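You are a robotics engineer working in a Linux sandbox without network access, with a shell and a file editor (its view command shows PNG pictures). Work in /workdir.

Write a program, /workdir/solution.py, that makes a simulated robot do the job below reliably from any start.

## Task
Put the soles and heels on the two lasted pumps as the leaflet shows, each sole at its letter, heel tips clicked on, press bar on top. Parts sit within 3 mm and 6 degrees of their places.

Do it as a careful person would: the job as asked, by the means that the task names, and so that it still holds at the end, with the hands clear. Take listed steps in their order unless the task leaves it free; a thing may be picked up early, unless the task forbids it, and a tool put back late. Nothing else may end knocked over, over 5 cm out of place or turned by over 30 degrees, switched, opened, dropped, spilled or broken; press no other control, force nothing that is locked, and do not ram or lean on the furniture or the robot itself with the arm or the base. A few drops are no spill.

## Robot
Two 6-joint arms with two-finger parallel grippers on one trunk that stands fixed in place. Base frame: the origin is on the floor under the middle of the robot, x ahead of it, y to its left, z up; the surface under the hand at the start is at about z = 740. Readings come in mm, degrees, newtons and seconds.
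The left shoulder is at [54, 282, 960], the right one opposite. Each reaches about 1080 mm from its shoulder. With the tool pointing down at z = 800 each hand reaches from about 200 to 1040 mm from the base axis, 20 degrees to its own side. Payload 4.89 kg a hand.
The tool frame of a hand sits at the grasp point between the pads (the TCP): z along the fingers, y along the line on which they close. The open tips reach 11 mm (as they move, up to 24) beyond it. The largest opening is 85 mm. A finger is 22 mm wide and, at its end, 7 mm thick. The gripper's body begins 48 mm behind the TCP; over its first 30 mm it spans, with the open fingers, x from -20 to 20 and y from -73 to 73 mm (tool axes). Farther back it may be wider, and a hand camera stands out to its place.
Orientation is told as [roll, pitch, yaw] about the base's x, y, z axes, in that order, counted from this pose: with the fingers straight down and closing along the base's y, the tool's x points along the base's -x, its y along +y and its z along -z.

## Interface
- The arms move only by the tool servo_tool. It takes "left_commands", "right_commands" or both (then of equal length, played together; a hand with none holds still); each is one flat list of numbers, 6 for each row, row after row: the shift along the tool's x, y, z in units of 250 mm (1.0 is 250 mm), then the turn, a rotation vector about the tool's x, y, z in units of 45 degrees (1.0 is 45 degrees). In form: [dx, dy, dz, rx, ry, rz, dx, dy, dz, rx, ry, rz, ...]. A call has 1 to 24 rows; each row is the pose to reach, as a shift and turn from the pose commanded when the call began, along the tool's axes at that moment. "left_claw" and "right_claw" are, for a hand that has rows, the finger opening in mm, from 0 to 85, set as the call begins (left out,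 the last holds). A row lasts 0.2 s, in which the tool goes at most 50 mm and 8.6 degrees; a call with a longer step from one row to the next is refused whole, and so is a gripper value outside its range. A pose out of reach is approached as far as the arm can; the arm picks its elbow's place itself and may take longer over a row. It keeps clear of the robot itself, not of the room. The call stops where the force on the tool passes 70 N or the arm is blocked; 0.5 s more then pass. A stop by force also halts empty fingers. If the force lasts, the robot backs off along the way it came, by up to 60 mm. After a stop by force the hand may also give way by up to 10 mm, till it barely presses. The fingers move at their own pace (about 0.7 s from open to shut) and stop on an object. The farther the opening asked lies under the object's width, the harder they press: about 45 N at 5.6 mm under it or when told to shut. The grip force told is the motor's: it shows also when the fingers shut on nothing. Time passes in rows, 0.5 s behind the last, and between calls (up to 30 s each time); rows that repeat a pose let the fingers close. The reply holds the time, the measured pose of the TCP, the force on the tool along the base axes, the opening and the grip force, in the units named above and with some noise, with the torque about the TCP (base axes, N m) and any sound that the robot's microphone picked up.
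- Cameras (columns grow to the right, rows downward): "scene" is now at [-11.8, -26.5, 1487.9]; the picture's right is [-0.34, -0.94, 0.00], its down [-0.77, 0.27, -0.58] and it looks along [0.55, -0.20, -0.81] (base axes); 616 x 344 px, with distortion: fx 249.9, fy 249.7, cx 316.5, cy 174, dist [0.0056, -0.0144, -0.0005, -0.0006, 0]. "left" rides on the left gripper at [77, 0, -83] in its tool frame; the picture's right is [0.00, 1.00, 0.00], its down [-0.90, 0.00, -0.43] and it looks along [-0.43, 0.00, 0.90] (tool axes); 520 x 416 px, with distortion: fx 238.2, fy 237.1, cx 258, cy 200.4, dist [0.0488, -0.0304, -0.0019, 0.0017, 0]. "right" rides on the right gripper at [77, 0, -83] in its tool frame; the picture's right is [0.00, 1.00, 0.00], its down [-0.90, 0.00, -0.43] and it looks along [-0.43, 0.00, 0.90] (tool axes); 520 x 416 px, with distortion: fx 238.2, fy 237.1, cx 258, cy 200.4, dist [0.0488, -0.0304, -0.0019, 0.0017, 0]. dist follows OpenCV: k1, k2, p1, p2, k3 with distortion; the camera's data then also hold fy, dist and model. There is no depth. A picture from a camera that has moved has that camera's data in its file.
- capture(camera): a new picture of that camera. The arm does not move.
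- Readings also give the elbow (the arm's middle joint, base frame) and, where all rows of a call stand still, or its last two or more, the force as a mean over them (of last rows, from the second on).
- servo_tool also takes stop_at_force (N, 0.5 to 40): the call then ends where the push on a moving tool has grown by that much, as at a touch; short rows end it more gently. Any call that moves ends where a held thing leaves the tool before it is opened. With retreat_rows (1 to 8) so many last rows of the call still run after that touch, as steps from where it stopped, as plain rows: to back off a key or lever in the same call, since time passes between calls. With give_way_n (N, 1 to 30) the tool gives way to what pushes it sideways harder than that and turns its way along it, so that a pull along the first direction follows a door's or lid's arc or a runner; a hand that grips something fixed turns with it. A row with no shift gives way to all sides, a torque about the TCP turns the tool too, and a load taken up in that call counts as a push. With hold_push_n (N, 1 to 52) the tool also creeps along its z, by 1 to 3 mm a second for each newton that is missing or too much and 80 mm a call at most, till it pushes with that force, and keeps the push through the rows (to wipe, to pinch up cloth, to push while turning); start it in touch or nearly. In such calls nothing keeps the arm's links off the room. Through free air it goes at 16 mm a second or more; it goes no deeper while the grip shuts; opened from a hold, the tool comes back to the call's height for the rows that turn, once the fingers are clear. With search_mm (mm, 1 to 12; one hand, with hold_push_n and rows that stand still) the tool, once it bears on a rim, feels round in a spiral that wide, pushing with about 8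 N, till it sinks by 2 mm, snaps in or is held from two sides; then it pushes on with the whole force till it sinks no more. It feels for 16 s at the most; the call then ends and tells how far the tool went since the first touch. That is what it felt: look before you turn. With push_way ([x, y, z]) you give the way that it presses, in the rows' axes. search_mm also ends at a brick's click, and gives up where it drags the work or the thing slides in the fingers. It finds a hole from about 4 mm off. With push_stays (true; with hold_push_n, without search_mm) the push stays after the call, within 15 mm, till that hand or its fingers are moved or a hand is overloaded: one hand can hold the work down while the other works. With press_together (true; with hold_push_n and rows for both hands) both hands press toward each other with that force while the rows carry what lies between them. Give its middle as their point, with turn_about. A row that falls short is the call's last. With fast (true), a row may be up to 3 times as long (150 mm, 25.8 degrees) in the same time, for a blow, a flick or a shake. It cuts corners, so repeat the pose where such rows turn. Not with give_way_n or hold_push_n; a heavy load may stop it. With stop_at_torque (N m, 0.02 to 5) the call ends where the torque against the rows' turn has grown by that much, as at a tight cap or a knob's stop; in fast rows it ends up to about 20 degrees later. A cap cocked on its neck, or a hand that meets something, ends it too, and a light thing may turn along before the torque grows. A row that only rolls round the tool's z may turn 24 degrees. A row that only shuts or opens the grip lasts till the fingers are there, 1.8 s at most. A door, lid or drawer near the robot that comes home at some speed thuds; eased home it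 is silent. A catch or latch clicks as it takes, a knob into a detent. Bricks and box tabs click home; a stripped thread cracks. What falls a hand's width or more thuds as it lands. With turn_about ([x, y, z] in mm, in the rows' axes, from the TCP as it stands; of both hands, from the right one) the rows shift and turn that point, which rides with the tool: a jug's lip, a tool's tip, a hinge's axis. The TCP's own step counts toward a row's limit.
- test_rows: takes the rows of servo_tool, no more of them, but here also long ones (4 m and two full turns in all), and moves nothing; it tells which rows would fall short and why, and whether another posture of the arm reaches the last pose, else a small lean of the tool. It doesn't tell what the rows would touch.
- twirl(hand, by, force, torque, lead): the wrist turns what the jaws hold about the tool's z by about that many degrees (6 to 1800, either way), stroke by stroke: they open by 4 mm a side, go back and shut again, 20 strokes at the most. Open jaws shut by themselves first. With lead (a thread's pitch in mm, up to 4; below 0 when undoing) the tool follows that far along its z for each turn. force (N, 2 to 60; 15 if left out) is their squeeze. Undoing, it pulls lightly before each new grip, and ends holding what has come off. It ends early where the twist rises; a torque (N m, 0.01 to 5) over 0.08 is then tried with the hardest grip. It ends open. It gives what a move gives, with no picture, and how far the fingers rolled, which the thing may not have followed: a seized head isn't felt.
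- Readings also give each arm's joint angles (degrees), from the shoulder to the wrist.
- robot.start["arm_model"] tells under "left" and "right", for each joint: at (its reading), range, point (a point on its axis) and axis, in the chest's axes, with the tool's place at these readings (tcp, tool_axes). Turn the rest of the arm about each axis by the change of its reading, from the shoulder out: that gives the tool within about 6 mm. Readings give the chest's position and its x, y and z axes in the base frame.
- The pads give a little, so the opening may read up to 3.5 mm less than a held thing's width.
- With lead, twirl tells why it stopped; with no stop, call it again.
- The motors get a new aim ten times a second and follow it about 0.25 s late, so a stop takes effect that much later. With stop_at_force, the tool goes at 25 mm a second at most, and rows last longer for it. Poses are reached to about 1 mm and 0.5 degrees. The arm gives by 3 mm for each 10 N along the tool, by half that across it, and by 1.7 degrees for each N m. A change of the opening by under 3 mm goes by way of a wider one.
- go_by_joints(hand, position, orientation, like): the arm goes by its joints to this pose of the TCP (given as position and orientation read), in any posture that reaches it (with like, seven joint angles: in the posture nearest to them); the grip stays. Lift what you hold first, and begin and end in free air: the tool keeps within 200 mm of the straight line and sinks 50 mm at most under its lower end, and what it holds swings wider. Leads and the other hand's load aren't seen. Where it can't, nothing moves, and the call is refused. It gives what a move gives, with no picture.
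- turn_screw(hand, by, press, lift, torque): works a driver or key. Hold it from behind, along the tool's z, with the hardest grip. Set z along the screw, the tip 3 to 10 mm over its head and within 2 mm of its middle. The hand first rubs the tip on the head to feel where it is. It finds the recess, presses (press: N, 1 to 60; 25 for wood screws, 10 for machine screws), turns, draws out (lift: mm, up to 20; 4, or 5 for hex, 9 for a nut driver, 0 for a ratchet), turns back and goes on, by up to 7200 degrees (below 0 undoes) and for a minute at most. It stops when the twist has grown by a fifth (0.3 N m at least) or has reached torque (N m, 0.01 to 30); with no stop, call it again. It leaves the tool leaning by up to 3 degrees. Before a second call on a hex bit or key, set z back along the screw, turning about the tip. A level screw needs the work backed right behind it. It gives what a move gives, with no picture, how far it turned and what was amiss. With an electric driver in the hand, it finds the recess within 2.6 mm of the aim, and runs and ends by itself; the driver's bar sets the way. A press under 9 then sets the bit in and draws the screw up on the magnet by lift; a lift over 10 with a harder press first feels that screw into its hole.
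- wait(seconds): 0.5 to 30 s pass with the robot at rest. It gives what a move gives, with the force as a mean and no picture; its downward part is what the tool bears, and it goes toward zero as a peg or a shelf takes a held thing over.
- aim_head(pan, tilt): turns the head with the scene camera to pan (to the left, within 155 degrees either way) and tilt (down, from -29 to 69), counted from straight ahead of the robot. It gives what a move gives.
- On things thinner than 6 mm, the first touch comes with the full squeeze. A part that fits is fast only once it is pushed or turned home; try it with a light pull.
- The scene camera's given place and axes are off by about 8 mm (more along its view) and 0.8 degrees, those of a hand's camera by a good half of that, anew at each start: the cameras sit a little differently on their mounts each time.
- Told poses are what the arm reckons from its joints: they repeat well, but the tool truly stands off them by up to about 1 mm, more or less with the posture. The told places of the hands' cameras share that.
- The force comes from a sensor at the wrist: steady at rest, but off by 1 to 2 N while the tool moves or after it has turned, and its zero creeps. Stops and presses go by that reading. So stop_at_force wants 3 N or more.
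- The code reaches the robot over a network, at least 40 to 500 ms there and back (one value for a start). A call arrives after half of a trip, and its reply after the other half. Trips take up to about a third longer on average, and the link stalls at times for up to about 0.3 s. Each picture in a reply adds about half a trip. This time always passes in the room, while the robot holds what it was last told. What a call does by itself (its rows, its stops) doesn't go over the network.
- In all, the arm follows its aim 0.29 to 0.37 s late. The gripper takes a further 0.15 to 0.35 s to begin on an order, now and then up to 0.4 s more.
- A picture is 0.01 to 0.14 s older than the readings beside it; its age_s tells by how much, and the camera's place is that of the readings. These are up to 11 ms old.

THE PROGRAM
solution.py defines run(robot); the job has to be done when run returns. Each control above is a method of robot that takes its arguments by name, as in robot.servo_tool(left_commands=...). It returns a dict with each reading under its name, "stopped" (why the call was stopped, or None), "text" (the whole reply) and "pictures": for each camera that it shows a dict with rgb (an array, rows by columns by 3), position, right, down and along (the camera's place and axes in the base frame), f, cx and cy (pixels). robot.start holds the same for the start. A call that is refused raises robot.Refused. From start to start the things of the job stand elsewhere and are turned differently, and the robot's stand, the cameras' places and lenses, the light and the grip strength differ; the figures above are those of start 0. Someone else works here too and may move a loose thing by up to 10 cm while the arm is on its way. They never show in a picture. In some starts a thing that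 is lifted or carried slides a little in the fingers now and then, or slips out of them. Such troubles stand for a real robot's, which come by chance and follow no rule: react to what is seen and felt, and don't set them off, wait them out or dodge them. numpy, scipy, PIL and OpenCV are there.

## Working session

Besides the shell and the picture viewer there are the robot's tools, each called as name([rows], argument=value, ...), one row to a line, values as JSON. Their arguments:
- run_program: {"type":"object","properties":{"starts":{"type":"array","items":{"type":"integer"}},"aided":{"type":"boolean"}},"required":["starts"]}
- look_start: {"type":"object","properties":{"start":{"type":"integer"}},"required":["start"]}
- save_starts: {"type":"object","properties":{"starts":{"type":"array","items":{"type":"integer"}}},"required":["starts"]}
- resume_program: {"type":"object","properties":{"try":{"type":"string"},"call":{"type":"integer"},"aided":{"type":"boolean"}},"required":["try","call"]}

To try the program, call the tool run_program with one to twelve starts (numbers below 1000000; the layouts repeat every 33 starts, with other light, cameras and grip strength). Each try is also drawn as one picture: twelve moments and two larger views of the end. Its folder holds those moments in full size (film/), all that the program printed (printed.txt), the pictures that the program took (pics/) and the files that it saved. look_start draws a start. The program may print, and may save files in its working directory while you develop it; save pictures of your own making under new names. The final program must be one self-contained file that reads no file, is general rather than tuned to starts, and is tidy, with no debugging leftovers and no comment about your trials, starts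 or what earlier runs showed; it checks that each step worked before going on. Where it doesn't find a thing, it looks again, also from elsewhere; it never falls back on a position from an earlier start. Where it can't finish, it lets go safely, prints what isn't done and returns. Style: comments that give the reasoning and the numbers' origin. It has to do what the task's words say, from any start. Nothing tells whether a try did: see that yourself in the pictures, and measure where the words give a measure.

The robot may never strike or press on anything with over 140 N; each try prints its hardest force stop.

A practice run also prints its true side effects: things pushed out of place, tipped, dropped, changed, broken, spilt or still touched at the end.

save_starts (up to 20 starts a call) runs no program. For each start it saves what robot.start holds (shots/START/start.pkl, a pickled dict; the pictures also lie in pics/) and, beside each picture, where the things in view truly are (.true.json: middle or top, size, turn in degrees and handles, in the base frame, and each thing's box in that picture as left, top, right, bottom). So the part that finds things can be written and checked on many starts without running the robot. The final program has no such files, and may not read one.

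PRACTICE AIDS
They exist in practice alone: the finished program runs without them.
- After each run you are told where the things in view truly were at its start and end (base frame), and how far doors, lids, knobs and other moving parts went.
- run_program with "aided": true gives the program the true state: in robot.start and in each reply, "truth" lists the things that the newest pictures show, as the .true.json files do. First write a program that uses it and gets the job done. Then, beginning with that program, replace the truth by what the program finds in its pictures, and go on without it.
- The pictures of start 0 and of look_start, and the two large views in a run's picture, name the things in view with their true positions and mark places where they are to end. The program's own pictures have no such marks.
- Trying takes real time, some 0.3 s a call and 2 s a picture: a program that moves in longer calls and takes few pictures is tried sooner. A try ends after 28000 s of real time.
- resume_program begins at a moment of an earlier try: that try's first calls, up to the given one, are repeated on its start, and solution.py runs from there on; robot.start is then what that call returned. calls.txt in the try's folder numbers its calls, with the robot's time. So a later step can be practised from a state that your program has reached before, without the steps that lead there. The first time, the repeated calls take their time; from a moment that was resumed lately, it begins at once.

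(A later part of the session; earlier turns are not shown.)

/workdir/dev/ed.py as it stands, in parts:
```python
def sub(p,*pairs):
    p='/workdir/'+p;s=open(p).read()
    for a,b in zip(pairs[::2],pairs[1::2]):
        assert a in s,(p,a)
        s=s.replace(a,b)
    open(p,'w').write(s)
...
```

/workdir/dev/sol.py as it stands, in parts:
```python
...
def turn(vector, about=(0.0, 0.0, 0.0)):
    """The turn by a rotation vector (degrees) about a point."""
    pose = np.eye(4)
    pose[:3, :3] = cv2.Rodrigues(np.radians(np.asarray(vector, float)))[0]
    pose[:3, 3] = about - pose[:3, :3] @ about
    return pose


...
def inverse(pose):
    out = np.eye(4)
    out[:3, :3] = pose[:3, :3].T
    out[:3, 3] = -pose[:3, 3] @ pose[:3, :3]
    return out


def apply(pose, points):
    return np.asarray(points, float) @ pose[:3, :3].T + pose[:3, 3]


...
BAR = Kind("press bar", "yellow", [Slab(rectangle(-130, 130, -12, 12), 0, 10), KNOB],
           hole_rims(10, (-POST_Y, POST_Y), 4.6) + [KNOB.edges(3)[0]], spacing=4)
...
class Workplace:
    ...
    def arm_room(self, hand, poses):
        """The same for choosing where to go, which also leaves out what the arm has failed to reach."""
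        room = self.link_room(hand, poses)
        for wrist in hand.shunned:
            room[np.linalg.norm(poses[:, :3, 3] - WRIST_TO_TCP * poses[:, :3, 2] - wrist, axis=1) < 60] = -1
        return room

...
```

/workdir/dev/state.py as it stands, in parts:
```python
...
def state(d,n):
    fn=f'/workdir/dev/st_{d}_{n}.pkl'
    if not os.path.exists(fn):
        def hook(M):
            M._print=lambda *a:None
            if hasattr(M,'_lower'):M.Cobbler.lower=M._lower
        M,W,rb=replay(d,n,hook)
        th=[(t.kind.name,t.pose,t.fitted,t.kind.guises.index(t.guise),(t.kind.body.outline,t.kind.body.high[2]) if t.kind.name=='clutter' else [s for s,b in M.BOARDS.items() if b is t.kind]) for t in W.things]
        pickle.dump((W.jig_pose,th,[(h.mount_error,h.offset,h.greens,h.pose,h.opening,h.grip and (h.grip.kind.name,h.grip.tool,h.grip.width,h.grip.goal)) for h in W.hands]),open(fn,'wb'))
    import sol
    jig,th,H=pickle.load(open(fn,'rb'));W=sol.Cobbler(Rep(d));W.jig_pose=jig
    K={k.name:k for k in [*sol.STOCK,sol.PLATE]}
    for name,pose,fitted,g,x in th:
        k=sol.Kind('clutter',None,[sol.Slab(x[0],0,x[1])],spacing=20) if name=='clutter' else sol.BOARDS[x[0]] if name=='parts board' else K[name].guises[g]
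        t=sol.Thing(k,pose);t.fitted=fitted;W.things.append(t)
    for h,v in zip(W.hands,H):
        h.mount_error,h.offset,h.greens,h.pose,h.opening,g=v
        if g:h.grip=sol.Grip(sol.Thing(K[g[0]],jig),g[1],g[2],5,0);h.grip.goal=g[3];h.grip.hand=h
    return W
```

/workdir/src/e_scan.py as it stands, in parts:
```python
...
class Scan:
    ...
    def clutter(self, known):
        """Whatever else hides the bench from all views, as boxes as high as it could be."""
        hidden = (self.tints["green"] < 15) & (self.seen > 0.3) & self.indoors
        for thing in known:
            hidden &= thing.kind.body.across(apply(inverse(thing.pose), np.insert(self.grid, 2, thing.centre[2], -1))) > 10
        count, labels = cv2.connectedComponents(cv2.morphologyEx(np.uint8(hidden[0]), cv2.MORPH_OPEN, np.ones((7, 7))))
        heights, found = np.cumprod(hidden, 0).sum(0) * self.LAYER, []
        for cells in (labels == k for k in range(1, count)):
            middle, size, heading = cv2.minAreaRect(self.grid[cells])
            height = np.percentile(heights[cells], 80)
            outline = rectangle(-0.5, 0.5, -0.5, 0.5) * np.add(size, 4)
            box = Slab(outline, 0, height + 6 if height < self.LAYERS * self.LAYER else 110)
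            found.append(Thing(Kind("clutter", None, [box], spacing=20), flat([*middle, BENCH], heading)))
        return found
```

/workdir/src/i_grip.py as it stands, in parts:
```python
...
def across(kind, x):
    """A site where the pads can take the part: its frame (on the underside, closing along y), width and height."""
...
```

```bash
cd /workdir && cat src/i_grip.py src/j_handle.py
```

```text
# ------------------------------------------------------------------------------------------------
# Choosing a grip
# ------------------------------------------------------------------------------------------------

def across(kind, x):
    """A site where the pads can take the part: its frame (on the underside, closing along y), width and height."""
    body, sides = kind.body, kind.rim[np.abs(kind.rim[:, 0, 0] - x) < 11, 1]
    ahead, aside, _ = np.sign(sides[:, 0].round(2)) @ sides
    frame = flat([x, 0, body.bottom(x)], np.degrees(np.arctan2(aside, ahead)))
    y = apply(inverse(frame), kind.skin[np.abs(kind.skin[:, 0] - x) < 11])[:, 1]
    slope = np.degrees(np.arctan2(body.bottom(x + 5) - body.bottom(x - 5), 10))
    return (frame @ shift(0, (y.min() + y.max()) / 2, 0) @ turn([0, -slope, 0]), np.ptp(y),
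            float(body.top(x) - body.bottom(x)))


def lengthwise(kind):
    return flat([kind.centre[0], 0, 0], 90), kind.body.high[0] - kind.body.low[0], kind.body.high[2]


def askew(kind, heading):
    """Between the two outermost points at any heading. The part may turn in such a grip."""
    skin = apply(turn([0, 0, -heading]), kind.skin)
    x, y, _ = (skin[skin[:, 1].argmin()] + skin[skin[:, 1].argmax()]) / 2
    return turn([0, 0, heading]) @ shift(x, y, 0), np.ptp(skin[:, 1]), kind.body.high[2]


def by_faces(sites):
    """The same sites for a part that lies on its side."""
    return [((frame @ shift(0, 0, height / 2) @ turn([roll, 0, 0]) @ shift(0, 0, -width / 2), height, width),
             penalty + 1) for (frame, width, height), penalty in sites for roll in (90, -90)]


def grip_sites(kind, only_to_move, ahead):
    """The sites worth trying, each with a penalty. On long parts they lie `ahead` of the usual ones."""
    if kind is SHANK:  # best near its holes, where an error in heading matters least
        sites = [(across(kind, x + ahead), 0 if only_to_move else 0.05 * abs(x - 10))
                 for x in (-8, 10, 28, 50, 75, 100)]
        return sites + by_faces(sites) * only_to_move
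    if kind in SOLES.values():  # where its sides are parallel
        return [(across(kind, x + ahead), penalty) for x, penalty in ((5, 3), (50, 0), (66, 1), (140, 4))]
    if kind is BAR:  # it is heavy, and would tip in the fingers
        sites = [(across(kind, x + ahead), abs(x) / 12) for x in (0, -34, 34, -60, 60)]
        return sites + by_faces(sites[1:]) * only_to_move
    others = [(askew(kind, heading), 7) for heading in (-68, -45, -22, 22, 45, 68)] * only_to_move
    if kind in (CORK, PAD):
        return [(lengthwise(kind), 0), (across(kind, -10), 4)] + others
    return [(across(kind, 8), 0), (lengthwise(kind), 2.5)] + others


class Grip:
    """The tool's pose in the part's frame, and what the planner has worked out for it."""

    def __init__(self, thing, tool, width, bite, cost):
        self.kind, self.guise = thing.kind, thing.guise
        self.tool, self.width, self.bite, self.cost = tool, width, bite, cost
        self.hand = self.opening = self.way_in = self.way_out = self.goal = self.drop = self.taken = None

    def over(self, height):
        """The tool's pose that holds the part so high over its goal."""
        return shift(height * UP) @ self.goal @ self.tool

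    def height(self):
        return (self.hand.pose @ inverse(self.tool))[2, 3] - self.goal[2, 3]

    def releases(self):
        """Ways to let go of the part over the bench, the best first: cost, pose, and the guise it ends in.

        A part that has fallen over is stood on an edge, leaning so that it tips right side up. The
        tip would balance at 80 degrees, the block at 74, the bar, sideways, at 58. Failing that, the
        part is laid down as it was.
        """
        kind, fingers, body = self.kind, finger_points(self.width + 10), body_points(self.width + 10)
        lying, tilts = kind.rests[0], (12, 24, 36, 48, 58, 66) + (72,) * (kind is TIP)
        ways = [(tilt / 12, lying @ turn(sign * tilt * axis), kind) for tilt in tilts for axis in np.eye(3)[:2]
                for sign in (1, -1) if tilt < 40 or axis[1] or kind.radius < 40]
        for cost, pose, guise in [(0, lying, kind), *ways, (15, self.guise.rests[0], self.guise)]:
            pose = standing(kind, pose)
            tool, skin = pose @ self.tool, apply(pose, kind.skin)
            fall = max(0, 0.3 - apply(tool, fingers)[:, 2].min(), 3 - apply(tool, body)[:, 2].min())
            length, to_palm = (np.linalg.norm(points - skin[skin[:, 2].argmin()], axis=1)
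                               for points in (skin, apply(tool, body[np.abs(body[:, 1]) < 22])))
            caught = guise is kind and (lying @ self.tool)[2, 2] > 0.3 and length.max() + 5 > to_palm.min()
            if fall < 12 and not caught and tool[2, 2] < 0 and apply(tool, -WRIST_TO_TCP * UP)[2] > 110:
                yield cost, shift(fall * UP) @ pose, guise


def standing(kind, pose):
    """The pose, shifted so that the part stands on the origin."""
    return shift(-np.r_[apply(pose, kind.centre)[:2], apply(pose, kind.skin)[:, 2].min()]) @ pose


def possible_grips(thing, only_to_move, between):
    """The tool may lean about the line on which it closes; for a mere move also a little across it.

    `between` is added to all the sites, rolls and pitches.
    """
    grips, enough = [], 5.5 if thing.kind is SHANK else 4.4  # a thin part pops out of the very tips
    rolls = np.add((0, -6, 6, -13, 13, -24, 24, -34, 34) if only_to_move else (0,), between[1])
    for (frame, width, height), penalty in grip_sites(thing.kind, only_to_move, between[0]):
        if (thing.pose @ frame)[2, 2] < -0.3 and only_to_move:
            frame = frame @ turn([180, 0, 0], np.array([0, 0, height / 2]))
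        for roll, pitch in itertools.product(rolls, np.arange(-70, 71, 10) + between[2]):
            lean = turn([roll, 0, 0]) @ turn([0, pitch, 0])
            slant = angle((thing.pose @ frame @ lean)[:3, 2], UP)
            if slant > 68:
                continue
            corner = 11 * np.clip(pitch / 25, -1, 1)  # a leaning pad grips with its lower corner
            rise = (11 - abs(corner)) * abs(np.sin(np.radians(pitch))) - width / 2 * abs(np.tan(np.radians(roll)))
            for bite, flip in itertools.product({2.4, 3.3, 4.4, 5.5, 7, max(height - 1.5, 3.3)}, (0, 180)):
                tool = (frame @ shift(0, 0, height - bite + rise) @ lean @ shift(-corner, 0, finger_reach(width))
                        @ DOWN @ turn([0, 0, flip]))
                shallow = 2 * max(enough - bite, 0) + 0.25 * max(height - 1.5 - bite, 0) + 0.1 * max(bite - height, 0)
                cost = penalty + shallow + 0.06 * abs(pitch) + 0.2 * abs(roll) + 0.02 * slant
                grips.append(Grip(thing, tool, width, bite, cost))
    return sorted(grips, key=lambda grip: grip.cost)


def along(pose, offsets, spacing=10):
    """The pose carried through these offsets, in small steps."""
    corners = np.vstack([np.zeros(3), offsets])
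    return np.array([shift(point) @ pose for a, b in zip(corners, corners[1:])
                     for point in np.linspace(a, b, int(np.linalg.norm(b - a) / spacing) + 2)[1:]])


class Planner(Lookout):
    def ways_out(self, thing):
        """Ways to lift the part, with costs: straight up, or first aside from under a shoe or a ledge."""
        skin = thinned(thing.kind.skin, 80)
        near_jig = self.jig.distance(apply(inverse(self.jig_pose) @ thing.pose, skin)).min() < 70
        top = UP * (max(BENCH + SEAT + RISE - thing.low[2], 50) if near_jig else 50)
        ways = []
        for reach in (0, 20, 45, 80, 120):
            for aside, rise in itertools.product(circle(0, 0, reach, 16 if reach else 1), (8, 18, 45)):
                way = [rise * UP, np.r_[aside, rise], np.r_[aside, 0] + top]
                room = self.room(along(thing.pose, way), skin, thing)
                # It may brush along what it leans on at first.
                ways.append((reach / 30 + 1.5 * max(-room[:2].min(), 0) + 1.5 * max(3 - room[2:].min(), 0), way))
        return [way for way in sorted(ways, key=lambda way: way[0]) if way[0] < 14]

    def check_pick(self, grip, thing, ways_out):
        """Fill in the opening and the ways in and out. Gives the cost of their tightness."""
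        def body_room(poses, opening):
            return min(self.room(poses, body_points(opening)).min(), self.arm_room(grip.hand, poses).min() + 3)

        pose, choices = thing.pose @ grip.tool, []
        for play, way in itertools.product((8, 5, 3), (45 * UP, -45 * pose[:3, 2])):
            opening = min(grip.width + 2 * play, 85)
            poses = np.vstack([pose[None], along(pose, [3 * UP, way])])
            fingers = self.room(poses, finger_points(opening), thing)
            if fingers[0] > 0.3 and fingers[1:].min() > 1 and (body := body_room(poses, opening)) > 3:
                cost = 1.5 * max(3 - fingers[1:].min(), 0) + 0.3 * max(9 - body, 0) + 12 / play - 1.5
                choices.append((cost, opening, way))
                if cost < 0.9:
                    break
        if choices:
            cost, grip.opening, grip.way_in = min(choices, key=lambda choice: choice[0])
            gripper = np.vstack([finger_points(grip.width)[::2], body_points(grip.width)])
            ends = np.array([shift(way[-1]) @ pose for _, way in ways_out])
            roomy = (self.arm_room(grip.hand, ends) > 0) & (self.room(ends, body_points(grip.width)) > 5)
            for further, grip.way_out in itertools.islice(itertools.compress(ways_out, roomy), 12):
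                poses = along(pose, grip.way_out, 15)
                if self.arm_room(grip.hand, poses).min() > 0 and self.room(poses, gripper, thing).min() > 2:
                    return cost + further
        return np.inf

    def check_place(self, grip, step):
        """Fill in the goal, and how far over it the fingers have to let go. Gives the cost."""
        camera = grip.tool @ MOUNT
        guide = np.array([0.0, 0.0, 0.0]) if step.kind is not BAR else grip.tool[:3, 3] * [1, 0, 0]
        seen = apply(inverse(camera), guide)
        cost = (0.15 * max(angle(camera[:3, 3] - guide, UP) - 45, 0)  # the camera has to see it in the fingers
                + 10 * max(abs(seen[1] / seen[2] + 0.1) - 0.5, 0))
        heights = np.array([0, 1, 2, 3, 4, 5, 6, 7, 8, 10, 12, 15, 25, 35, step.entry + 25])
        for place in step.places:
            goal = self.jig_pose @ place
            poses = np.array([shift(0, 0, height) @ goal @ grip.tool for height in heights])
            arm = self.arm_room(grip.hand, np.vstack([poses[[0, -1]], [poses[0] @ turn(tip) for tip in 4 * np.r_[np.eye(3), -np.eye(3)]]])).min()
            if arm < 0:
                continue
            fingers = self.room(poses, np.vstack([finger_points(grip.width), finger_points(grip.width + 8)]))
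            grip.drop = heights[np.argmax(fingers > -0.4)]
            body = self.room(poses[heights >= grip.drop], body_points(grip.width + 8)).min()
            if grip.drop <= 10 and fingers[heights >= grip.drop + 3].min() > 1.5 and body > 4:
                grip.goal = goal
                return cost + (0.5 if step.pinned else 1.2) * grip.drop + 0.2 * max(10 - body, 0)
        return np.inf

    def best_grip(self, thing, step=None, limit=30.0, between=(0, 0, 0)):
        """The cheapest grip that takes the part to its place or, with no step, just off its spot."""
        best, grips = None, possible_grips(thing, step is None, between)
        ways_out = self.ways_out(thing)
        if not grips or not ways_out:
            return None
        poses, widths = thing.pose @ np.array([grip.tool for grip in grips]), np.array([grip.width for grip in grips])
        for hand in self.hands:
            roomy = self.arm_room(hand, poses) > 0
            for width in set(widths):
                for points, least in ((body_points(width)[::3], 3), (finger_points(width + 6), 0.3)):
                    some = roomy & (widths == width)
                    roomy[some] = self.room(poses[some], points, thing) > least
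            for grip in map(copy.copy, itertools.compress(grips, roomy)):
                if grip.cost + ways_out[0][0] >= limit:
                    break
                grip.hand = hand
                grip.cost += 3 * sum(old.kind is grip.kind and old.hand is hand and grip.bite <= old.bite
                                     and max(gap(old.tool, grip.tool)) < 12
                                     for old in self.failed_grips)
                grip.cost += self.check_place(grip, step) if step else next(grip.releases(), [np.inf])[0]
                if grip.cost + ways_out[0][0] < limit:
                    grip.cost += self.check_pick(grip, thing, ways_out)
                    if grip.cost < limit:
                        best, limit = grip, grip.cost - 0.2
        return best

    def best_stroke(self, thing, length=60):
        """A hand and its poses for pushing the part, with shut fingers, to where there is more room over it."""
        skin, fingers = apply(thing.pose, thing.kind.skin), apply_each(VIEWS, finger_points(0))
        lowest = fingers[..., 2].min(1)
        tips = fingers[..., 2] < lowest[:, None] + max(np.ptp(skin[:, 2]), 5)
        middles = np.sum(fingers * tips[..., None], 1) / tips.sum(1)[:, None]
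        ways = unit(np.c_[circle(0, 0, 1, 24), np.zeros(24)])
        overhead = thing.centre + length * ways[:, None] + np.outer((100, 130, 160, 270), UP)
        merits = self.distance(overhead, thing, 150).mean(1) + self.random.uniform(0, 8, len(ways))
        for way in ways[np.argsort(-merits)]:
            if self.room(along(shift(2.5 * UP) @ thing.pose, [length * way]), thing.kind.skin, thing).min() < 0.5:
                continue
            poses = VIEWS.copy()
            ahead = np.where(tips, (fingers - middles[:, None]) @ way, 0).max(1)
            poses[:, :3, 3] = thing.centre - middles + np.outer(((skin - thing.centre) @ way).min() - 6 - ahead, way)
            poses[:, 2, 3] = skin[:, 2].min() + 1.5 - lowest
            for hand in self.hands:
                reached = poses[self.arm_room(hand, poses) > 0]
                for pose in sorted(reached, key=lambda pose: pose[2, 2]):
                    path = along(shift(25 * UP) @ pose, [-25 * UP, length * way - 25 * UP, length * way], 8)
                    if (self.arm_room(hand, path).min() > 0 and self.room(path, body_points(0)).min() > 4
                            and self.room(path, finger_points(0), thing).min() > 0):
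                        return hand, pose, length * way
        raise Setback("the fingers can't get at the " + thing.kind.name)

    def free_spot(self, grip):
        """Where to let go of the part on open bench, in the right hand's easy reach, and how it will lie."""
        kind, hand = grip.kind, grip.hand
        spots = np.array([shift(x, y, BENCH) for x in range(320, 600, 20) for y in range(-520, 260, 20)])
        spots = spots[self.arm_room(self.right, spots @ shift(30 * UP) @ DOWN) > 30]
        spots = spots[np.linalg.norm(spots[:, :2, 3] - self.right.base[:2], axis=1) < 780]
        gripper = np.vstack([finger_points(grip.width + 10), body_points(grip.width + 10)])[::4]
        for _, pose, guise in grip.releases():
            points = apply(pose @ grip.tool, gripper)
            points = np.vstack([points[points[:, 2] < 55], apply(pose, kind.skin), apply(pose, kind.face)])
            choices = []
            for heading in range(0, 360, 20):
                places = spots @ turn([0, 0, heading])
                for height in (0, 50):
                    places = places[self.arm_room(hand, places @ shift(height * UP) @ pose @ grip.tool) > 15]
                if len(places):
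                    around = self.open_bench(apply_each(places, points)[..., :2]).min(1)
                    merit = np.minimum(around, 40) - 0.03 * np.linalg.norm((places - hand.pose)[:, :3, 3], axis=1)
                    choices.append((merit.max(), around[merit.argmax()], places[merit.argmax()]))
            _, around, place = max(choices, key=lambda choice: choice[0], default=(0, 0, None))
            if around > 6:
                return place @ pose, Thing(guise, place @ standing(kind, guise.rests[0]))
        raise Setback("no free spot for the " + kind.name)

    def open_bench(self, points):
        """How far points lie from anything that stands on the bench, as seen from above."""
        corner, taken = np.array([0, -1000]), np.ones((1000, 550), np.uint8)
        for thing in self.things:
            cv2.fillConvexPoly(taken, cv2.convexHull(np.int32((apply(thing.pose, thing.kind.skin)[:, :2] - corner) / 2)), 0)
        taken[:, :125] = 0  # the bench's front edge is at x = 195; stay 55 mm behind it
        return 2 * sample(cv2.distanceTransform(taken, cv2.DIST_L2, 5), (points - corner) / 2)


# ------------------------------------------------------------------------------------------------
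# Taking, holding and laying down a part
# ------------------------------------------------------------------------------------------------

class Handler(Planner):
    def confirm(self, hand, thing):
        new = self.look_closely(hand, thing)
        self.things.remove(thing)
        if new is None:
            self.phantoms.append(thing)
            self.look_around(thing.centre)
            raise Setback("the %s is not where it was seen" % thing.kind.name)
        self.things.append(new)
        return new

    def neighbour(self, thing, points, reach):
        """The loose part, other than this one, that is nearest to the points, if it is within reach."""
        others = [(other.distance(points).min(), other) for other in self.things
                  if other.kind in STOCK and not other.fitted and other is not thing]
        return min(others + [(reach, None)], key=lambda other: other[0])[1]

    def plan(self, thing, step):
        """A grip that puts the part on or, if there is no good one, a grip to move it to open bench."""
        grip = step and self.best_grip(thing, step)
        if not grip or grip.cost > 10:
            grip = self.best_grip(thing, limit=grip.cost - 7 if grip else 40) or grip
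        for between in self.random.uniform(-1, 1, (10, 3)) * (10, 4, 5):  # in a tight spot, half a step decides
            grip = grip or self.best_grip(thing, limit=40, between=between)
        return grip

    def hindrance(self, thing):
        """The nearest loose part, if it is only for loose parts that there is no room to grip this one."""
        cleared = copy.copy(self)
        cleared.things = [other for other in self.things if other.kind not in STOCK or other.fitted]
        return cleared.plan(thing, None) and self.neighbour(thing, apply(thing.pose, thing.kind.skin), 90)

    def take(self, thing, step, depth=0):
        """Take the part, or else what is in its way. Gives the grip; it has a goal if it is for the step.

        The hand that will take it looks at it first, since the two arms' errors differ.
        """
        face = apply(thing.pose, thing.kind.face)
        blocker = self.neighbour(thing, np.vstack([face + height * UP for height in (2, 4, 6)]), 0)
        looked = []
        while not blocker or depth > 1:
            grip = self.plan(thing, step)
            hand = grip.hand if grip else self.nearer_hand(apply(thing.pose, thing.kind.skin), 200)
            if hand not in looked:
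                thing = self.confirm(hand, thing)
                looked.append(hand)
            elif grip:
                self.pick(thing, grip)
                return grip
            else:
                blocker = self.hindrance(thing)
                if not blocker or depth > 1:
                    self.rake(thing)
                    raise Setback("there was no room to grip the %s; it has been pushed out" % thing.kind.name)
        return self.take(blocker, None, depth + 1)

    def rake(self, thing):
        hand, pose, stroke = self.best_stroke(thing)
        self.use(hand)
        self.move(hand, shift(25 * UP) @ pose, 0)
        if hand.feel(pose, 5, 2):
            pose = shift(UP) @ hand.pose
        hand.feel(shift(stroke) @ pose, 6, 3, stroke)
        self.things.remove(thing)
        self.things.append(Thing(thing.guise, shift(0.85 * (hand.pose - pose)[:3, 3]) @ thing.pose))
        hand.play([*along(hand.pose, [-0.05 * stroke, 25 * UP])])

    def pick(self, thing, grip):
        hand, pose, name = grip.hand, thing.pose @ grip.tool, thing.kind.name
        above = shift(grip.way_in) @ pose
        self.use(hand)
        self.move(hand, above, grip.opening)
        if not any(max(gap(thing.pose, doubted)) < 3 for doubted in self.doubted):
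            picture = hand.look()
            seen, share = fit(thing.guise, thing.pose, [picture], spread=(0.5, 0.5, 0.5, 1, 1, 1))
            if share < 0.3 or gap(seen, thing.pose, thing.kind.centre)[0] > 2.5:
                self.doubted.append(thing.pose)  # if a new look finds it there again, this view is just poor
                raise Setback("the %s seems to have been moved" % name)
        self.failed_grips.append(grip)
        if not hand.feel(shift(grip.way_in / 6) @ pose, 6, 4, -grip.way_in):
            hand.feel(pose, 6, 1.5, -grip.way_in)
        if gap(hand.pose, pose)[0] > 2.5:
            hand.play(hand.line(above))
            raise Setback("the fingers met something over the " + name)
        self.events.clear()
        hand.set_claw(grip.width - 10)
        if not -4.5 < hand.opening - grip.width < 3 or self.noticed("left the tool"):
            hand.set_claw(grip.opening)
            hand.play(hand.line(above))
            raise Setback("the fingers did not close on the %s as they should" % name)
        self.things.remove(thing)
        hand.grip, grip.taken = grip, inverse(thing.pose) @ hand.pose
        hand.play([*along(hand.pose, grip.way_out[:1], 4), *along(hand.pose, grip.way_out, 15)[1:]])
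        if self.lost(grip):
            raise Setback("the %s slipped out" % name)
        self.failed_grips.pop()

    def lost(self, grip):
        return grip.hand.opening < grip.width - 6 or self.noticed("left the tool")

    def sight(self, grip):
        """See how the part sits in the fingers. Says whether it has slid by more than a trifle.

        One picture hardly tells the distance, so the fit is held to the pose in which the part was
        taken, but loosely in height, the way that its weight pulls it.
        """
        if self.lost(grip):
            raise Setback("the %s slipped out" % grip.kind.name)
        picture, tips = grip.hand.look(), apply(grip.taken, UP * finger_reach(grip.width))
        turns = [sign * turned for turned in (10 * grip.taken[:3, 1], 4 * UP) for sign in (1, -1)]
        starts = [np.r_[0, 0, -sunk, 0, 0, 0] for sunk in (0, 5, 10)] + [np.r_[0, 0, 0, turned] for turned in turns]
        pose, share = max((fit(grip.kind, picture.tool @ inverse(grip.taken), [picture], (8, 6, 4, 3, 2, 1.5),
                               (0.5, 0.5, 3, 3, 3, 2), pivot=tips, start=start) for start in starts),
                          key=lambda trial: trial[1])
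        if share < 0.5:
            raise Setback("the %s is not to be made out in the fingers" % grip.kind.name)
        before, grip.tool = grip.tool, inverse(pose) @ picture.tool
        distance, degrees = gap(inverse(before), inverse(grip.tool))
        return distance > 2 or degrees > 4

    @staticmethod
    def let_go(grip):
        hand = grip.hand
        hand.set_claw(max(grip.width, hand.opening) + 8)
        hand.grip = None
        hand.play([shift(height * UP) @ hand.pose for height in (2, 6, 14, 30, 45)])

    def lay_down(self, grip):
        grip.goal, thing = self.free_spot(grip)
        self.move(grip.hand, grip.over(30))
        if not grip.hand.feel(grip.over(6), 5, 4):
            grip.hand.feel(grip.over(0), 5)
        self.let_go(grip)
        self.things.append(thing)

    def free_hands(self):
        """Lay down what a hand still holds, and look for what it has lost."""
        for hand in self.hands:
            if hand.grip and not self.lost(hand.grip):
                self.lay_down(hand.grip)
            if hand.grip:
                point, hand.grip = apply(hand.pose @ inverse(hand.grip.tool), hand.grip.kind.centre), None
                hand.set_claw(hand.claw)  # the loss may still be about to stop a call
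                hand.rise(30, 10)
                self.look_around(point)
```

```bash
cd /workdir && cat src/k_job.py; cat dev/trace.py
```

```text
# ------------------------------------------------------------------------------------------------
# The job
# ------------------------------------------------------------------------------------------------

class Cobbler(Handler):
    def clicked(self):
        return self.noticed("snap", "click")

    def line_up(self, grip, step, height):
        """Hold the part over its place, as it now sits in the fingers."""
        for _ in range(3):
            grip.hand.play(grip.hand.line(grip.over(height), 20) + [grip.over(height)])
            if not self.sight(grip):
                return
            if self.check_place(grip, step) > 15:
                raise Setback("the %s has slid too far in the fingers" % grip.kind.name)

    def lower(self, grip, step):
        """Bring the part down over its pins or into its pocket. Says whether it got there."""
        hand = grip.hand

        def sink(height, force, stride, guided=True):
            goal = shift((height - grip.height()) * UP) @ hand.pose if guided else grip.over(height)
            hand.feel(goal, force, stride)
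            nearly = grip.drop + (2.5 if step.kind is TIP else 4.5)
            return grip.height() < max(height + 1.2, nearly) or self.clicked() or self.lost(grip)

        hand.play(hand.line(grip.over(max(step.entry, grip.drop) + 4), 4))
        if not step.pinned:
            return sink(grip.drop - 1, 5, 1, False)
        entered = sink(max(step.entry - 8, -2), 6, 1.2, False)
        if entered and step.entry > 12 and not self.lost(grip):
            if self.sight(grip):  # a thin part that misses the pins just tips in the fingers
                return False
            entered = sink(grip.drop + 3, 8, 2.5) and sink(grip.drop - 3, 5, 1.2)
        if not entered:
            hand.push(7, search_mm=3)
        return entered or sink(grip.drop - 3, 6, 1.5)

    def thread_on(self, grip, step):
        hand = grip.hand
        self.line_up(grip, step, step.clear)
        for _ in range(3):
            self.line_up(grip, step, max(step.entry, grip.drop) + 10)
            if self.lower(grip, step):
                return
            hand.rise(step.entry + 12 - grip.height(), 5)
        raise Setback("the %s doesn't go on" % step.kind.name)

    def put_on(self, grip, step):
        hand = grip.hand
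        self.move(hand, grip.over(step.clear))
        try:
            self.thread_on(grip, step)
        except Setback:
            if not self.lost(grip):  # what slips out here may well have fallen into place
                hand.rise(step.clear - grip.height(), 5)
                raise
        if step.kind is TIP and not self.clicked() and not self.lost(grip):
            hand.push(14)  # it would slide in the fingers at a little over 20 N
        self.let_go(grip)
        step.goal, step.thing = grip.goal, Thing(step.kind, grip.goal)
        step.thing.fitted = True
        self.things.append(step.thing)

    def reach_down(self, step, site, opening, depth):
        """Bring the fingertips down to a site on the work. Gives their pose there, and whether they touched."""
        hand = self.right
        poses = np.array([step.goal @ site @ shift(UP * finger_reach(opening)) @ DOWN @ turn([0, 0, flip])
                          for flip in (0, 180)])
        room = np.minimum(np.minimum(self.link_room(hand, poses), self.room(poses, body_points(opening))), 10)
        pose = poses[np.argmax(room - 0.001 * np.abs(hand.posture(poses)[1] - hand.posture(hand.pose)[1]))]
        self.use(hand)
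        self.move(hand, shift(step.clear * UP) @ pose, opening)
        return pose, hand.feel(shift(7 * UP) @ pose, 6, 4) or hand.feel(shift(-depth * UP) @ pose, 5)

    def touch(self, step, site, opening, force=5):
        """Set the fingertips on a site with this force, and lift them. Gives how high over the site they rested."""
        pose, _ = self.reach_down(step, site, opening, 2)
        self.right.push(force)
        height = (self.right.pose - pose)[2, 3]
        self.right.rise(step.clear)
        return height

    def gauge(self, step):
        """How much too high a part stands over the rim of its recess.

        Pictures can't tell: the gap round a part is as dark as the part. Touching the rim as well
        as the part takes out the arm's error.
        """
        frame, _, thickness = across(step.kind, 105 if step.kind is SHANK else 0)
        beside = (0, 23 * step.side) if step.kind is SHANK else (40, 0)
        rim = self.touch(step, frame @ shift(*beside, step.recess), 0)
        return self.touch(step, frame @ shift(0, 0, max(thickness, step.recess)), 0) - rim

    def square_up(self, step):
        """Centre a part: at each site, one finger and then the other pushes it as far as its place."""
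        kind, hand = step.kind, self.right
        sites = ([across(kind, 105 if kind is SHANK else 140)] if step.pinned
                 else [across(kind, 24), across(kind, -10), lengthwise(kind)])
        for frame, width, thickness in sites:
            # The fingers come down beside the part, both as it was seen and as it should lie.
            local = apply(inverse(step.goal @ frame) @ step.thing.pose, kind.skin)
            sides = np.r_[local[np.abs(local[:, 0]) < 13, 1], -width / 2, width / 2]
            aside, opening = (sides.min() + sides.max()) / 2, min(np.ptp(sides) + 10, 85)
            height = 0.3 * thickness
            if step.recess:  # it rests on the rim, so they must pass just over that
                height += step.recess + min(self.touch(step, frame @ shift(0, aside, step.recess), opening), 2)
            pose, blocked = self.reach_down(step, frame @ shift(0, aside, height), opening, 0)
            play = (hand.opening - width) / 2
            for offset in () if blocked else (play, -play, 0):
                goal = shift((offset - aside) * (step.goal @ frame)[:3, 1]) @ pose
                hand.feel(goal, 8, way=(goal - hand.pose)[:3, 3])
            hand.rise(step.clear)

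    def press(self, step, force):
        """Press a part down, the fingertips on both sides of its pins. Gives how much too high it stays."""
        top = shift(UP * step.kind.slabs[-1].top(np.zeros(1)))
        return self.touch(step, top, 0 if step.kind in (BAR, TIP) else 14, force)

    def inspect(self, step):
        """Measure the part. Gives how far it is off: in height, in degrees, and sideways at its ends."""
        kind, new = step.kind, self.look_closely(self.right, step.thing)
        self.things.remove(step.thing)
        step.thing = new
        if new is None:
            self.look_around(apply(step.goal, kind.centre))
            raise Setback("the %s is not at its place" % kind.name)
        new.fitted = True
        self.things.append(new)
        off = inverse(step.goal) @ new.pose
        aside = np.linalg.norm((apply(off, kind.skin) - kind.skin)[:, :2], axis=1).max()
        return (apply(off, kind.centre) - kind.centre)[2], gap(off, np.eye(4))[1], aside

    @staticmethod
    def nearly_on(step, thing):
        """Whether pushing and pressing can bring the part home from where it is."""
        aside = np.linalg.norm((thing.centre - apply(step.goal, step.kind.centre))[:2])
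        return aside < (7 if step.pinned else 16) and gap(thing.pose, step.goal)[1] < (15 if step.pinned else 35)

    def settle(self, step):
        """See that the part sits right, and help it if it doesn't."""
        for round_ in range(6 if step.recess else 3):
            height, degrees, aside = self.inspect(step)
            if not self.nearly_on(step, step.thing):
                break
            if step.recess:
                if self.gauge(step) < 0.7:  # on the rim, its middle is too high by half the recess or more
                    return
                self.square_up(step)
            elif step.kind in SOLES.values() and aside > 2.5 and round_ < 2:
                self.square_up(step)
            elif step.kind is TIP and not self.clicked():
                if self.press(step, 45 if round_ else 25) < 1.5 and round_:
                    return
            elif (height < 1.7 and degrees < 3.5 or self.press(step, 12) < 2) and aside < 5:
                return
        step.thing.fitted, step.thing = False, None
        raise Setback("it doesn't sit right, and has to come off again")

    def uncover(self):
        """Move aside an outsole that has room under it for a part, and look there."""
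        raised = [sole for kind in SOLES.values() for sole in self.loose(kind) if sole.centre[2] > BENCH + 10]
        if raised:
            sole = max(raised, key=lambda sole: sole.centre[2])
            self.take(sole, None)
            self.free_hands()
            self.look_around(sole.centre)

    def locate(self, step):
        """The loose part for this step. Of twins, the one that lies more to the shoe's side."""
        on_jig = functools.partial(self.look_around, apply(self.jig_pose, self.jig.centre))
        for search in () if self.loose(step.kind) else (self.survey, on_jig, self.uncover, self.uncover):
            search()
            if any(thing.merit > SURE for thing in self.loose(step.kind)):
                break
        if not self.loose(step.kind):
            raise Setback("no %s is to be seen" % step.kind.name)
        return max(self.loose(step.kind),
                   key=lambda thing: (thing.merit > SURE, self.on_shoes(thing), step.side * thing.centre[1]))

    def fetch(self, step):
        try:
            return self.take(self.locate(step), step)
        except Setback:
            for thing in self.loose(step.kind):  # what won't come off again is given another chance
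                if step.goal is not None and self.on_shoes(thing) and self.nearly_on(step, thing):
                    step.thing, thing.fitted = thing, True
            raise

    def follow_sole(self, step):
        """A pad's pocket is in the outsole, which has some play on the pins."""
        sole = next(thing for thing in self.things if thing.kind is SOLES[step.side])
        lying = inverse(self.jig_pose) @ sole.pose
        pocket = apply(lying, np.r_[POCKET * [1, step.side], RISE + LEATHER])
        step.places = [flat([*pocket[:2], RISE + LEATHER], heading_of(lying))]

    def do(self, step):
        if step.kind is PAD:
            self.follow_sole(step)
        for _ in range(12):
            try:
                self.free_hands()
                if not step.thing:
                    grip = self.fetch(step)
                    if grip.goal is None:  # it was only to be moved
                        continue
                    self.put_on(grip, step)
                self.settle(step)
                return
            except Setback as trouble:
                print("%s: %s" % (step.name, trouble))
        raise Setback("no success with the " + step.name)

    def withdraw(self):
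        """Leave the hands empty and clear of the work."""
        for hand in self.hands:
            with contextlib.suppress(Setback):
                self.free_hands()
            if hand.grip:  # there is no way to a free spot, so set it down where it is
                hand.feel(shift((BENCH - hand.pose[2, 3]) * UP) @ hand.pose, 5, 4)
                self.let_go(hand.grip)
            with contextlib.suppress(Setback):
                self.move(hand, self.rest_pose(hand), 85)


def run(robot):
    cobbler, steps = Cobbler(robot), leaflet()
    try:
        cobbler.find_jig()
        cobbler.survey()
        while steps:
            cobbler.do(steps[0])
            del steps[0]
    except Setback as trouble:  # later parts would cover the fault, so the work ends here
        print("Stopped: %s. Not done: %s." % (trouble, ", ".join(step.name for step in steps)))
    else:
        print("All parts are on.")
    if cobbler.jig_pose is not None:
        cobbler.withdraw()

# ---- dev wrapper: log and record ----
import pickle as _pk, time as _tm, traceback as _tb
_LOG=[];_REC=[]
def _f(v,n=1):return '('+' '.join(f'{x:.{n}f}' for x in np.ravel(v))+')'
def _p(T):return _f(T[:3,3])+_f(rotation_vector(T))
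def _t(t):return f'{t.kind.name} {t.merit:.2f}{_f(t.centre,0)}h{heading_of(t.pose):.0f} t{angle(t.pose[:3,2],UP):.0f}' if t else 'None'
def _log(*a):_LOG.append(f'{len(_REC)} '+' '.join(str(x) for x in a))
_print=print
def print(*a):_log('PRINT',*a);a[0].startswith(('All','Stop')) and _print(a[0][:60])
def _g(g):
    if not g:return 'None'
    return f"{g.hand.name[0]} c{g.cost:.1f} tip{_f(apply(g.tool,[0,0,finger_reach(g.width)]))} z{_f(g.tool[:3,2],2)} x{_f(g.tool[:3,0],1)} w{g.width:.0f}/{g.opening:.0f} drop {g.drop} out{_f(g.way_out[1],0)}"
def _wrap(cls,name,after=None,before=None):
    f=getattr(cls,name,None)
    if f is None:return
    def g(*a,**k):
        try:m=before(*a,**k) if before else None
        except Exception as e:m=None;_log('PRINT wrap: ',name,repr(e))
        r=f(*a,**k)
        try:after and after(r,m,*a,**k)
        except Exception as e:_log('PRINT wrap: ',name,repr(e))
        return r
    setattr(cls,name,g)
_W=[]
def _tr(k,T):
    c=apply(T,k.centre+([0,0,12.5] if k is BAR else 0));ts=[t for t in (_REC[-1][2].get('truth') or []) if t['name']==k.name]
    if not ts:return ''
    t=min(ts,key=lambda t:np.linalg.norm(t['centre']-c))
    if np.linalg.norm(t['centre']-c)>60:return ''
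    return 'true'+_f(t['centre']-c)+'y%.0f t%s'%((t['yaw']+(0 if k is BAR else 90)-heading_of(T)+180)%360-180,t.get('tilt'))
def _play(r,m,h,poses,**o):
    claw=o.pop(h.name+'_claw',None)
    if not(o or r or (claw is not None and len(poses)==1 and claw<85)):return
    W=_W[0];x=''
    if h.grip and h.grip.goal is not None:g=h.grip;x='part'+_p(inverse(g.goal)@h.pose@inverse(g.tool))
    _log('   play',h.name[0],len(poses),'claw %.0f'%claw if claw is not None else '',*[f'{k[:9]}={v}' for k,v in o.items() if k!='push_way'],'STOP '+r[:60] if r else '','off'+_f(h.pose[:3,3]-poses[-1][:3,3]),'F'+_f(h.force),'w',h.opening,x,*[f'{k}={v}' for k,v in h.reply.items() if 'sound' in k or 'heard' in k])
_wrap(Hand,'play',_play)
_wrap(Cobbler,'__init__',lambda r,m,W,*a:_W.insert(0,W))
_wrap(Cobbler,'find_jig',lambda r,m,W:_log('jig',_p(W.jig_pose),*[_p(h.mount_error)+_f(h.offset) for h in W.hands]))
_wrap(Cobbler,'survey',lambda r,m,W:_log('survey',' | '.join(_t(t) for t in W.things if not t.fitted and t.kind.name!='clutter')))
_wrap(Cobbler,'look_around',lambda r,m,W,*a,**k:_log('around',' | '.join(_t(t) for t in W.things if t not in m)),lambda W,*a,**k:list(W.things))
_wrap(Cobbler,'do',None,lambda W,s:_log('STEP',s.name,round(_tm.process_time())))
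_wrap(Cobbler,'look_closely',lambda r,m,W,h,t,**k:None if t.fitted else _log(' close',h.name[0],_t(r),_tr(r.kind,r.pose) if r else ''))
_wrap(Cobbler,'pick',None,lambda W,t,g:_log(' pick',_g(g)))
_wrap(Cobbler,'free_spot',lambda r,m,*a:_log(' spot',_p(r[0]),'tilt %.0f'%angle(r[0][:3,2],UP)))
_fit=fit;_last=[0,0]
def fit(*a,**k):
    r=_fit(*a,**k);_last[0]=max(_last[0],r[1]);_last[1]+=1;return r
def _s0(W,g,*a):_last[:]=[0,0];return g.tool
_wrap(Cobbler,"sight",lambda r,m,W,g,*a:_log('  sight %.2f/%d'%tuple(_last),_p(m@inverse(g.tool)),'SLID' if r else '',_tr(g.kind,g.hand.pose@inverse(g.tool))),_s0)
_wrap(Cobbler,'inspect',lambda r,m,W,s,*a:_log(' inspect',_p(shift(-s.kind.centre)@inverse(s.goal)@s.thing.pose@shift(s.kind.centre)),round(s.thing.merit,2),_tr(s.kind,s.goal)))
_wrap(Cobbler,'gauge',lambda r,m,W,s:_log(' gauge %.2f'%r,_tr(s.kind,s.goal)))
_wrap(Cobbler,'touch',lambda r,m,W,s,*a:_log('   play touch %.2f'%r))
_wrap(Hand,'rise',lambda r,m,h,d,*a:d<3 and _log('   play rise %.2f %.2f'%(d,h.pose[2,3]-m),_f(h.force)),lambda h,*a:h.pose[2,3])
for _n in('square_up','press','lay_down','rake'):_wrap(Cobbler,_n,None,lambda W,*a,_n=_n:_log(' '+_n.upper()))
class _Spy:
    def __init__(s,r):s._r=r
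    def __getattr__(s,n):
        f=getattr(s._r,n)
        if n in('start','Refused'):return f
        def g(**k):
            r=f(**k);c=dict(r)
            if c.get('pictures'):c['pictures']={a:dict(b,rgb=None) for a,b in c['pictures'].items()}
            _REC.append((n,k,c));return r
        return g
_run=run
def run(robot):
    try:_run(_Spy(robot))
    except Exception:
        _LOG.append(_tb.format_exc());_print("CRASH",_tb.format_exc()[-300:])
    finally:
        open('log.txt','w').write('\n'.join(_LOG)+'\n')
        if 'replay' not in type(robot).__dict__:_pk.dump((robot.start,_REC),open('rec.pkl','wb'))
```

```bash
cd /workdir && awk 'length>120{print FILENAME":"FNR": "length}' src/*.py; cat dev/ed.py; cat dev/x5.py | head -40; cat dev/z4.py | head -30; df -h /workdir | tail -1; du -sh runs
```

```text
src/e_scan.py:168: 123
src/i_grip.py:177: 145
src/i_grip.py:268: 124
def sub(p,*pairs):
    p='/workdir/'+p;s=open(p).read()
    for a,b in zip(pairs[::2],pairs[1::2]):
        assert a in s,(p,a)
        s=s.replace(a,b)
    open(p,'w').write(s)
def between(p,a,b,new):
    p='/workdir/'+p;s=open(p).read();i=s.index(a);j=s.index(b,i+1) if b else len(s)
    open(p,'w').write(s[:i]+new+s[j:])
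import sys;sys.path.insert(0,'dev')
from fake import *
import rec
s,R=rec.load('019_start99')
W=Cobbler(Fake(s));W.jig_pose=shift(587,-170,835);W.things=[Thing(PLATE,W.jig_pose)]
for st in leaflet():
    st.hand=W.hands[0];st.goal=W.jig_pose@st.places[0];st.thing=Thing(st.kind,st.goal);st.thing.fitted=True;W.things.append(st.thing)
    if st.recess:print(st.name,W.gauge(st))
    if st.recess or st.kind in SOLES.values():W.square_up(st)
    if not st.recess:print(st.name,W.press(st,12))
W.withdraw()
import sys;sys.path.insert(0,'dev')
from fuzz import *
world('runs/023_start168')
for k in (TIP,LIFT,BLOCK,SOLES[1],SHANK,BAR):
  for gu in k.guises[1:]:
    for xy,h in(((480,60),30),((400,-450),-100)):
        world('runs/023_start168');W.things=[t for t in W.things if t.kind not in STOCK]
        t=Thing(gu,flat([*xy,740],h)@standing(k,gu.rests[0]));W.things.append(t)
        s=next(s for s in leaflet() if s.kind is k);t0=time.time();g=W.plan(t,s)
        if not g:print(k.name,'NONE');continue
        T=t.pose@g.tool;print(k.name,'%.1fs'%(time.time()-t0),g.hand.name,'c%.1f'%g.cost,'slant %.0f'%angle(T[:3,2],-UP),'w%.0f'%g.width,'tip',apply(g.tool,UP*finger_reach(g.width)),end=' ')
        W.things.remove(t);g.hand.grip=g;g.hand.opening=g.width;g.hand.pose=shift(g.way_out[-1])@T
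        try:
            P,th=W.free_spot(g);print('-> tilt %.0f'%angle(P[:3,2],UP),'slant %.0f'%angle((P@g.tool)[:3,2],-UP),'fall %.1f'%(apply(P,k.skin)[:,2].min()-740),'guise',k.guises.index(th.guise),th.centre,len(W.route(g.hand,shift(0,0,30)@P@g.tool)))
        except Setback as e:print(e)
/dev/vda        252G  5.8G   76G   8% /
4.0G	runs
```

```bash
cd /workdir && cat > /tmp/e.py <<'EOF'
import sys;sys.path.insert(0,'/workdir/dev')
from ed import *
sub('src/e_scan.py',
'''            hidden &= thing.kind.body.across(apply(inverse(thing.pose), np.insert(self.grid, 2, thing.centre[2], -1))) > 10
''','''            plane = np.insert(self.grid, 2, thing.centre[2], -1)
            hidden &= thing.kind.body.across(apply(inverse(thing.pose), plane)) > 10
''')
sub('src/i_grip.py',
'''            arm = self.arm_room(grip.hand, np.vstack([poses[[0, -1]], [poses[0] @ turn(tip) for tip in 4 * np.r_[np.eye(3), -np.eye(3)]]])).min()
            if arm < 0:
''','''            tipped = [poses[0] @ turn(4 * axis) for axis in np.r_[np.eye(3), -np.eye(3)]]  # to make up for a slide
            if self.arm_room(grip.hand, np.array([poses[0], poses[-1], *tipped])).min() < 0:
''',
'''            cv2.fillConvexPoly(taken, cv2.convexHull(np.int32((apply(thing.pose, thing.kind.skin)[:, :2] - corner) / 2)), 0)
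''','''            cells = (apply(thing.pose, thing.kind.skin)[:, :2] - corner) / 2
            cv2.fillConvexPoly(taken, cv2.convexHull(np.int32(cells)), 0)
''',
'''        guide = np.array([0.0, 0.0, 0.0]) if step.kind is not BAR else grip.tool[:3, 3] * [1, 0, 0]
''','''        guide = grip.tool[:3, 3] * [1, 0, 0] if step.kind is BAR else np.zeros(3)
''')
EOF
python3 /tmp/e.py && ./build.sh dev/trace.py && export OMP_NUM_THREADS=1 && timeout 250 python3 dev/x5.py | tail -5 && timeout 250 python3 dev/z4.py | cut -c1-200 | tail -20
```

```text
heel lift on pump L -2.0
heel lift on pump R -2.0
heel tip on pump L -2.0
heel tip on pump R -2.0
press bar -2.0
heel tip 3.1s left c21.7 slant 40 w42 tip [-0.4 -0.  -4.7] -> tilt 72 slant 68 fall 0.0 guise 0 [420.  60. 744.] 19
heel tip 1.8s right c9.2 slant 40 w42 tip [-0.4 -0.  -0.6] -> tilt 72 slant 68 fall 0.0 guise 0 [ 400. -380.  744.] 19
heel lift 4.5s right c17.2 slant 50 w45 tip [15.1 -0.  -2.9] -> tilt 66 slant 64 fall 2.1 guise 0 [400.  20. 746.] 22
heel lift 2.7s right c12.0 slant 50 w45 tip [15.1 -0.  -1.4] -> tilt 66 slant 64 fall 1.5 guise 0 [ 400. -420.  746.] 24
heel block 5.4s right c18.0 slant 50 w51 tip [15.1 -0.  -1.4] -> tilt 66 slant 64 fall 0.0 guise 0 [400.  20. 748.] 22
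heel block 2.1s right c10.3 slant 60 w51 tip [13.5 -0.   5. ] -> tilt 66 slant 54 fall 9.1 guise 0 [ 400. -440.  748.] 21
left outsole 4.3s left c10.6 slant 52 w54 tip [13.4  0.1 -2.7] -> tilt 60 slant 80 fall 0.0 guise 0 [380.   20.  751.4] 35
left outsole 2.8s right c10.6 slant 52 w54 tip [13.4  0.1 -2.7] -> tilt 60 slant 80 fall 0.0 guise 0 [ 400.  -360.   751.4] 24
steel shank 4.6s right c3.0 slant 0 w2 tip [-8.  -5.5  1. ] -> tilt 31 slant 68 fall 9.8 guise 0 [360.   40.  752.9] 14
steel shank 1.9s right c3.0 slant 0 w2 tip [-8.  -5.5  1. ] -> tilt 31 slant 68 fall 9.8 guise 0 [ 400.  -320.   752.9] 18
steel shank 5.3s right c3.0 slant 0 w2 tip [-8.   5.5  1. ] -> tilt 31 slant 68 fall 9.8 guise 0 [360.   20.  752.9] 10
steel shank 1.9s right c4.0 slant 0 w2 tip [74.6  5.5 16. ] -> tilt 41 slant 57 fall 10.5 guise 0 [ 400.  -340.   752.9] 40
steel shank 9.9s left c7.0 slant 60 w14 tip [ 0.4 -0.  -1.6] -> tilt 56 slant 84 fall 10.2 guise 0 [380.   80.  752.9] 26
steel shank 4.7s right c7.0 slant 60 w14 tip [ 0.4 -0.  -1.6] -> tilt 56 slant 84 fall 10.2 guise 0 [ 420.  -340.   752.9] 23
press bar 3.3s right c6.8 slant 0 w10 tip [-34.  -10.5   5. ] -> tilt 36 slant 54 fall 10.2 guise 0 [400.  40. 745.] 12
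press bar 1.2s right c6.8 slant 0 w10 tip [-34.  -10.5   5. ] -> tilt 36 slant 54 fall 10.2 guise 0 [ 380. -220.  745.] 10
```

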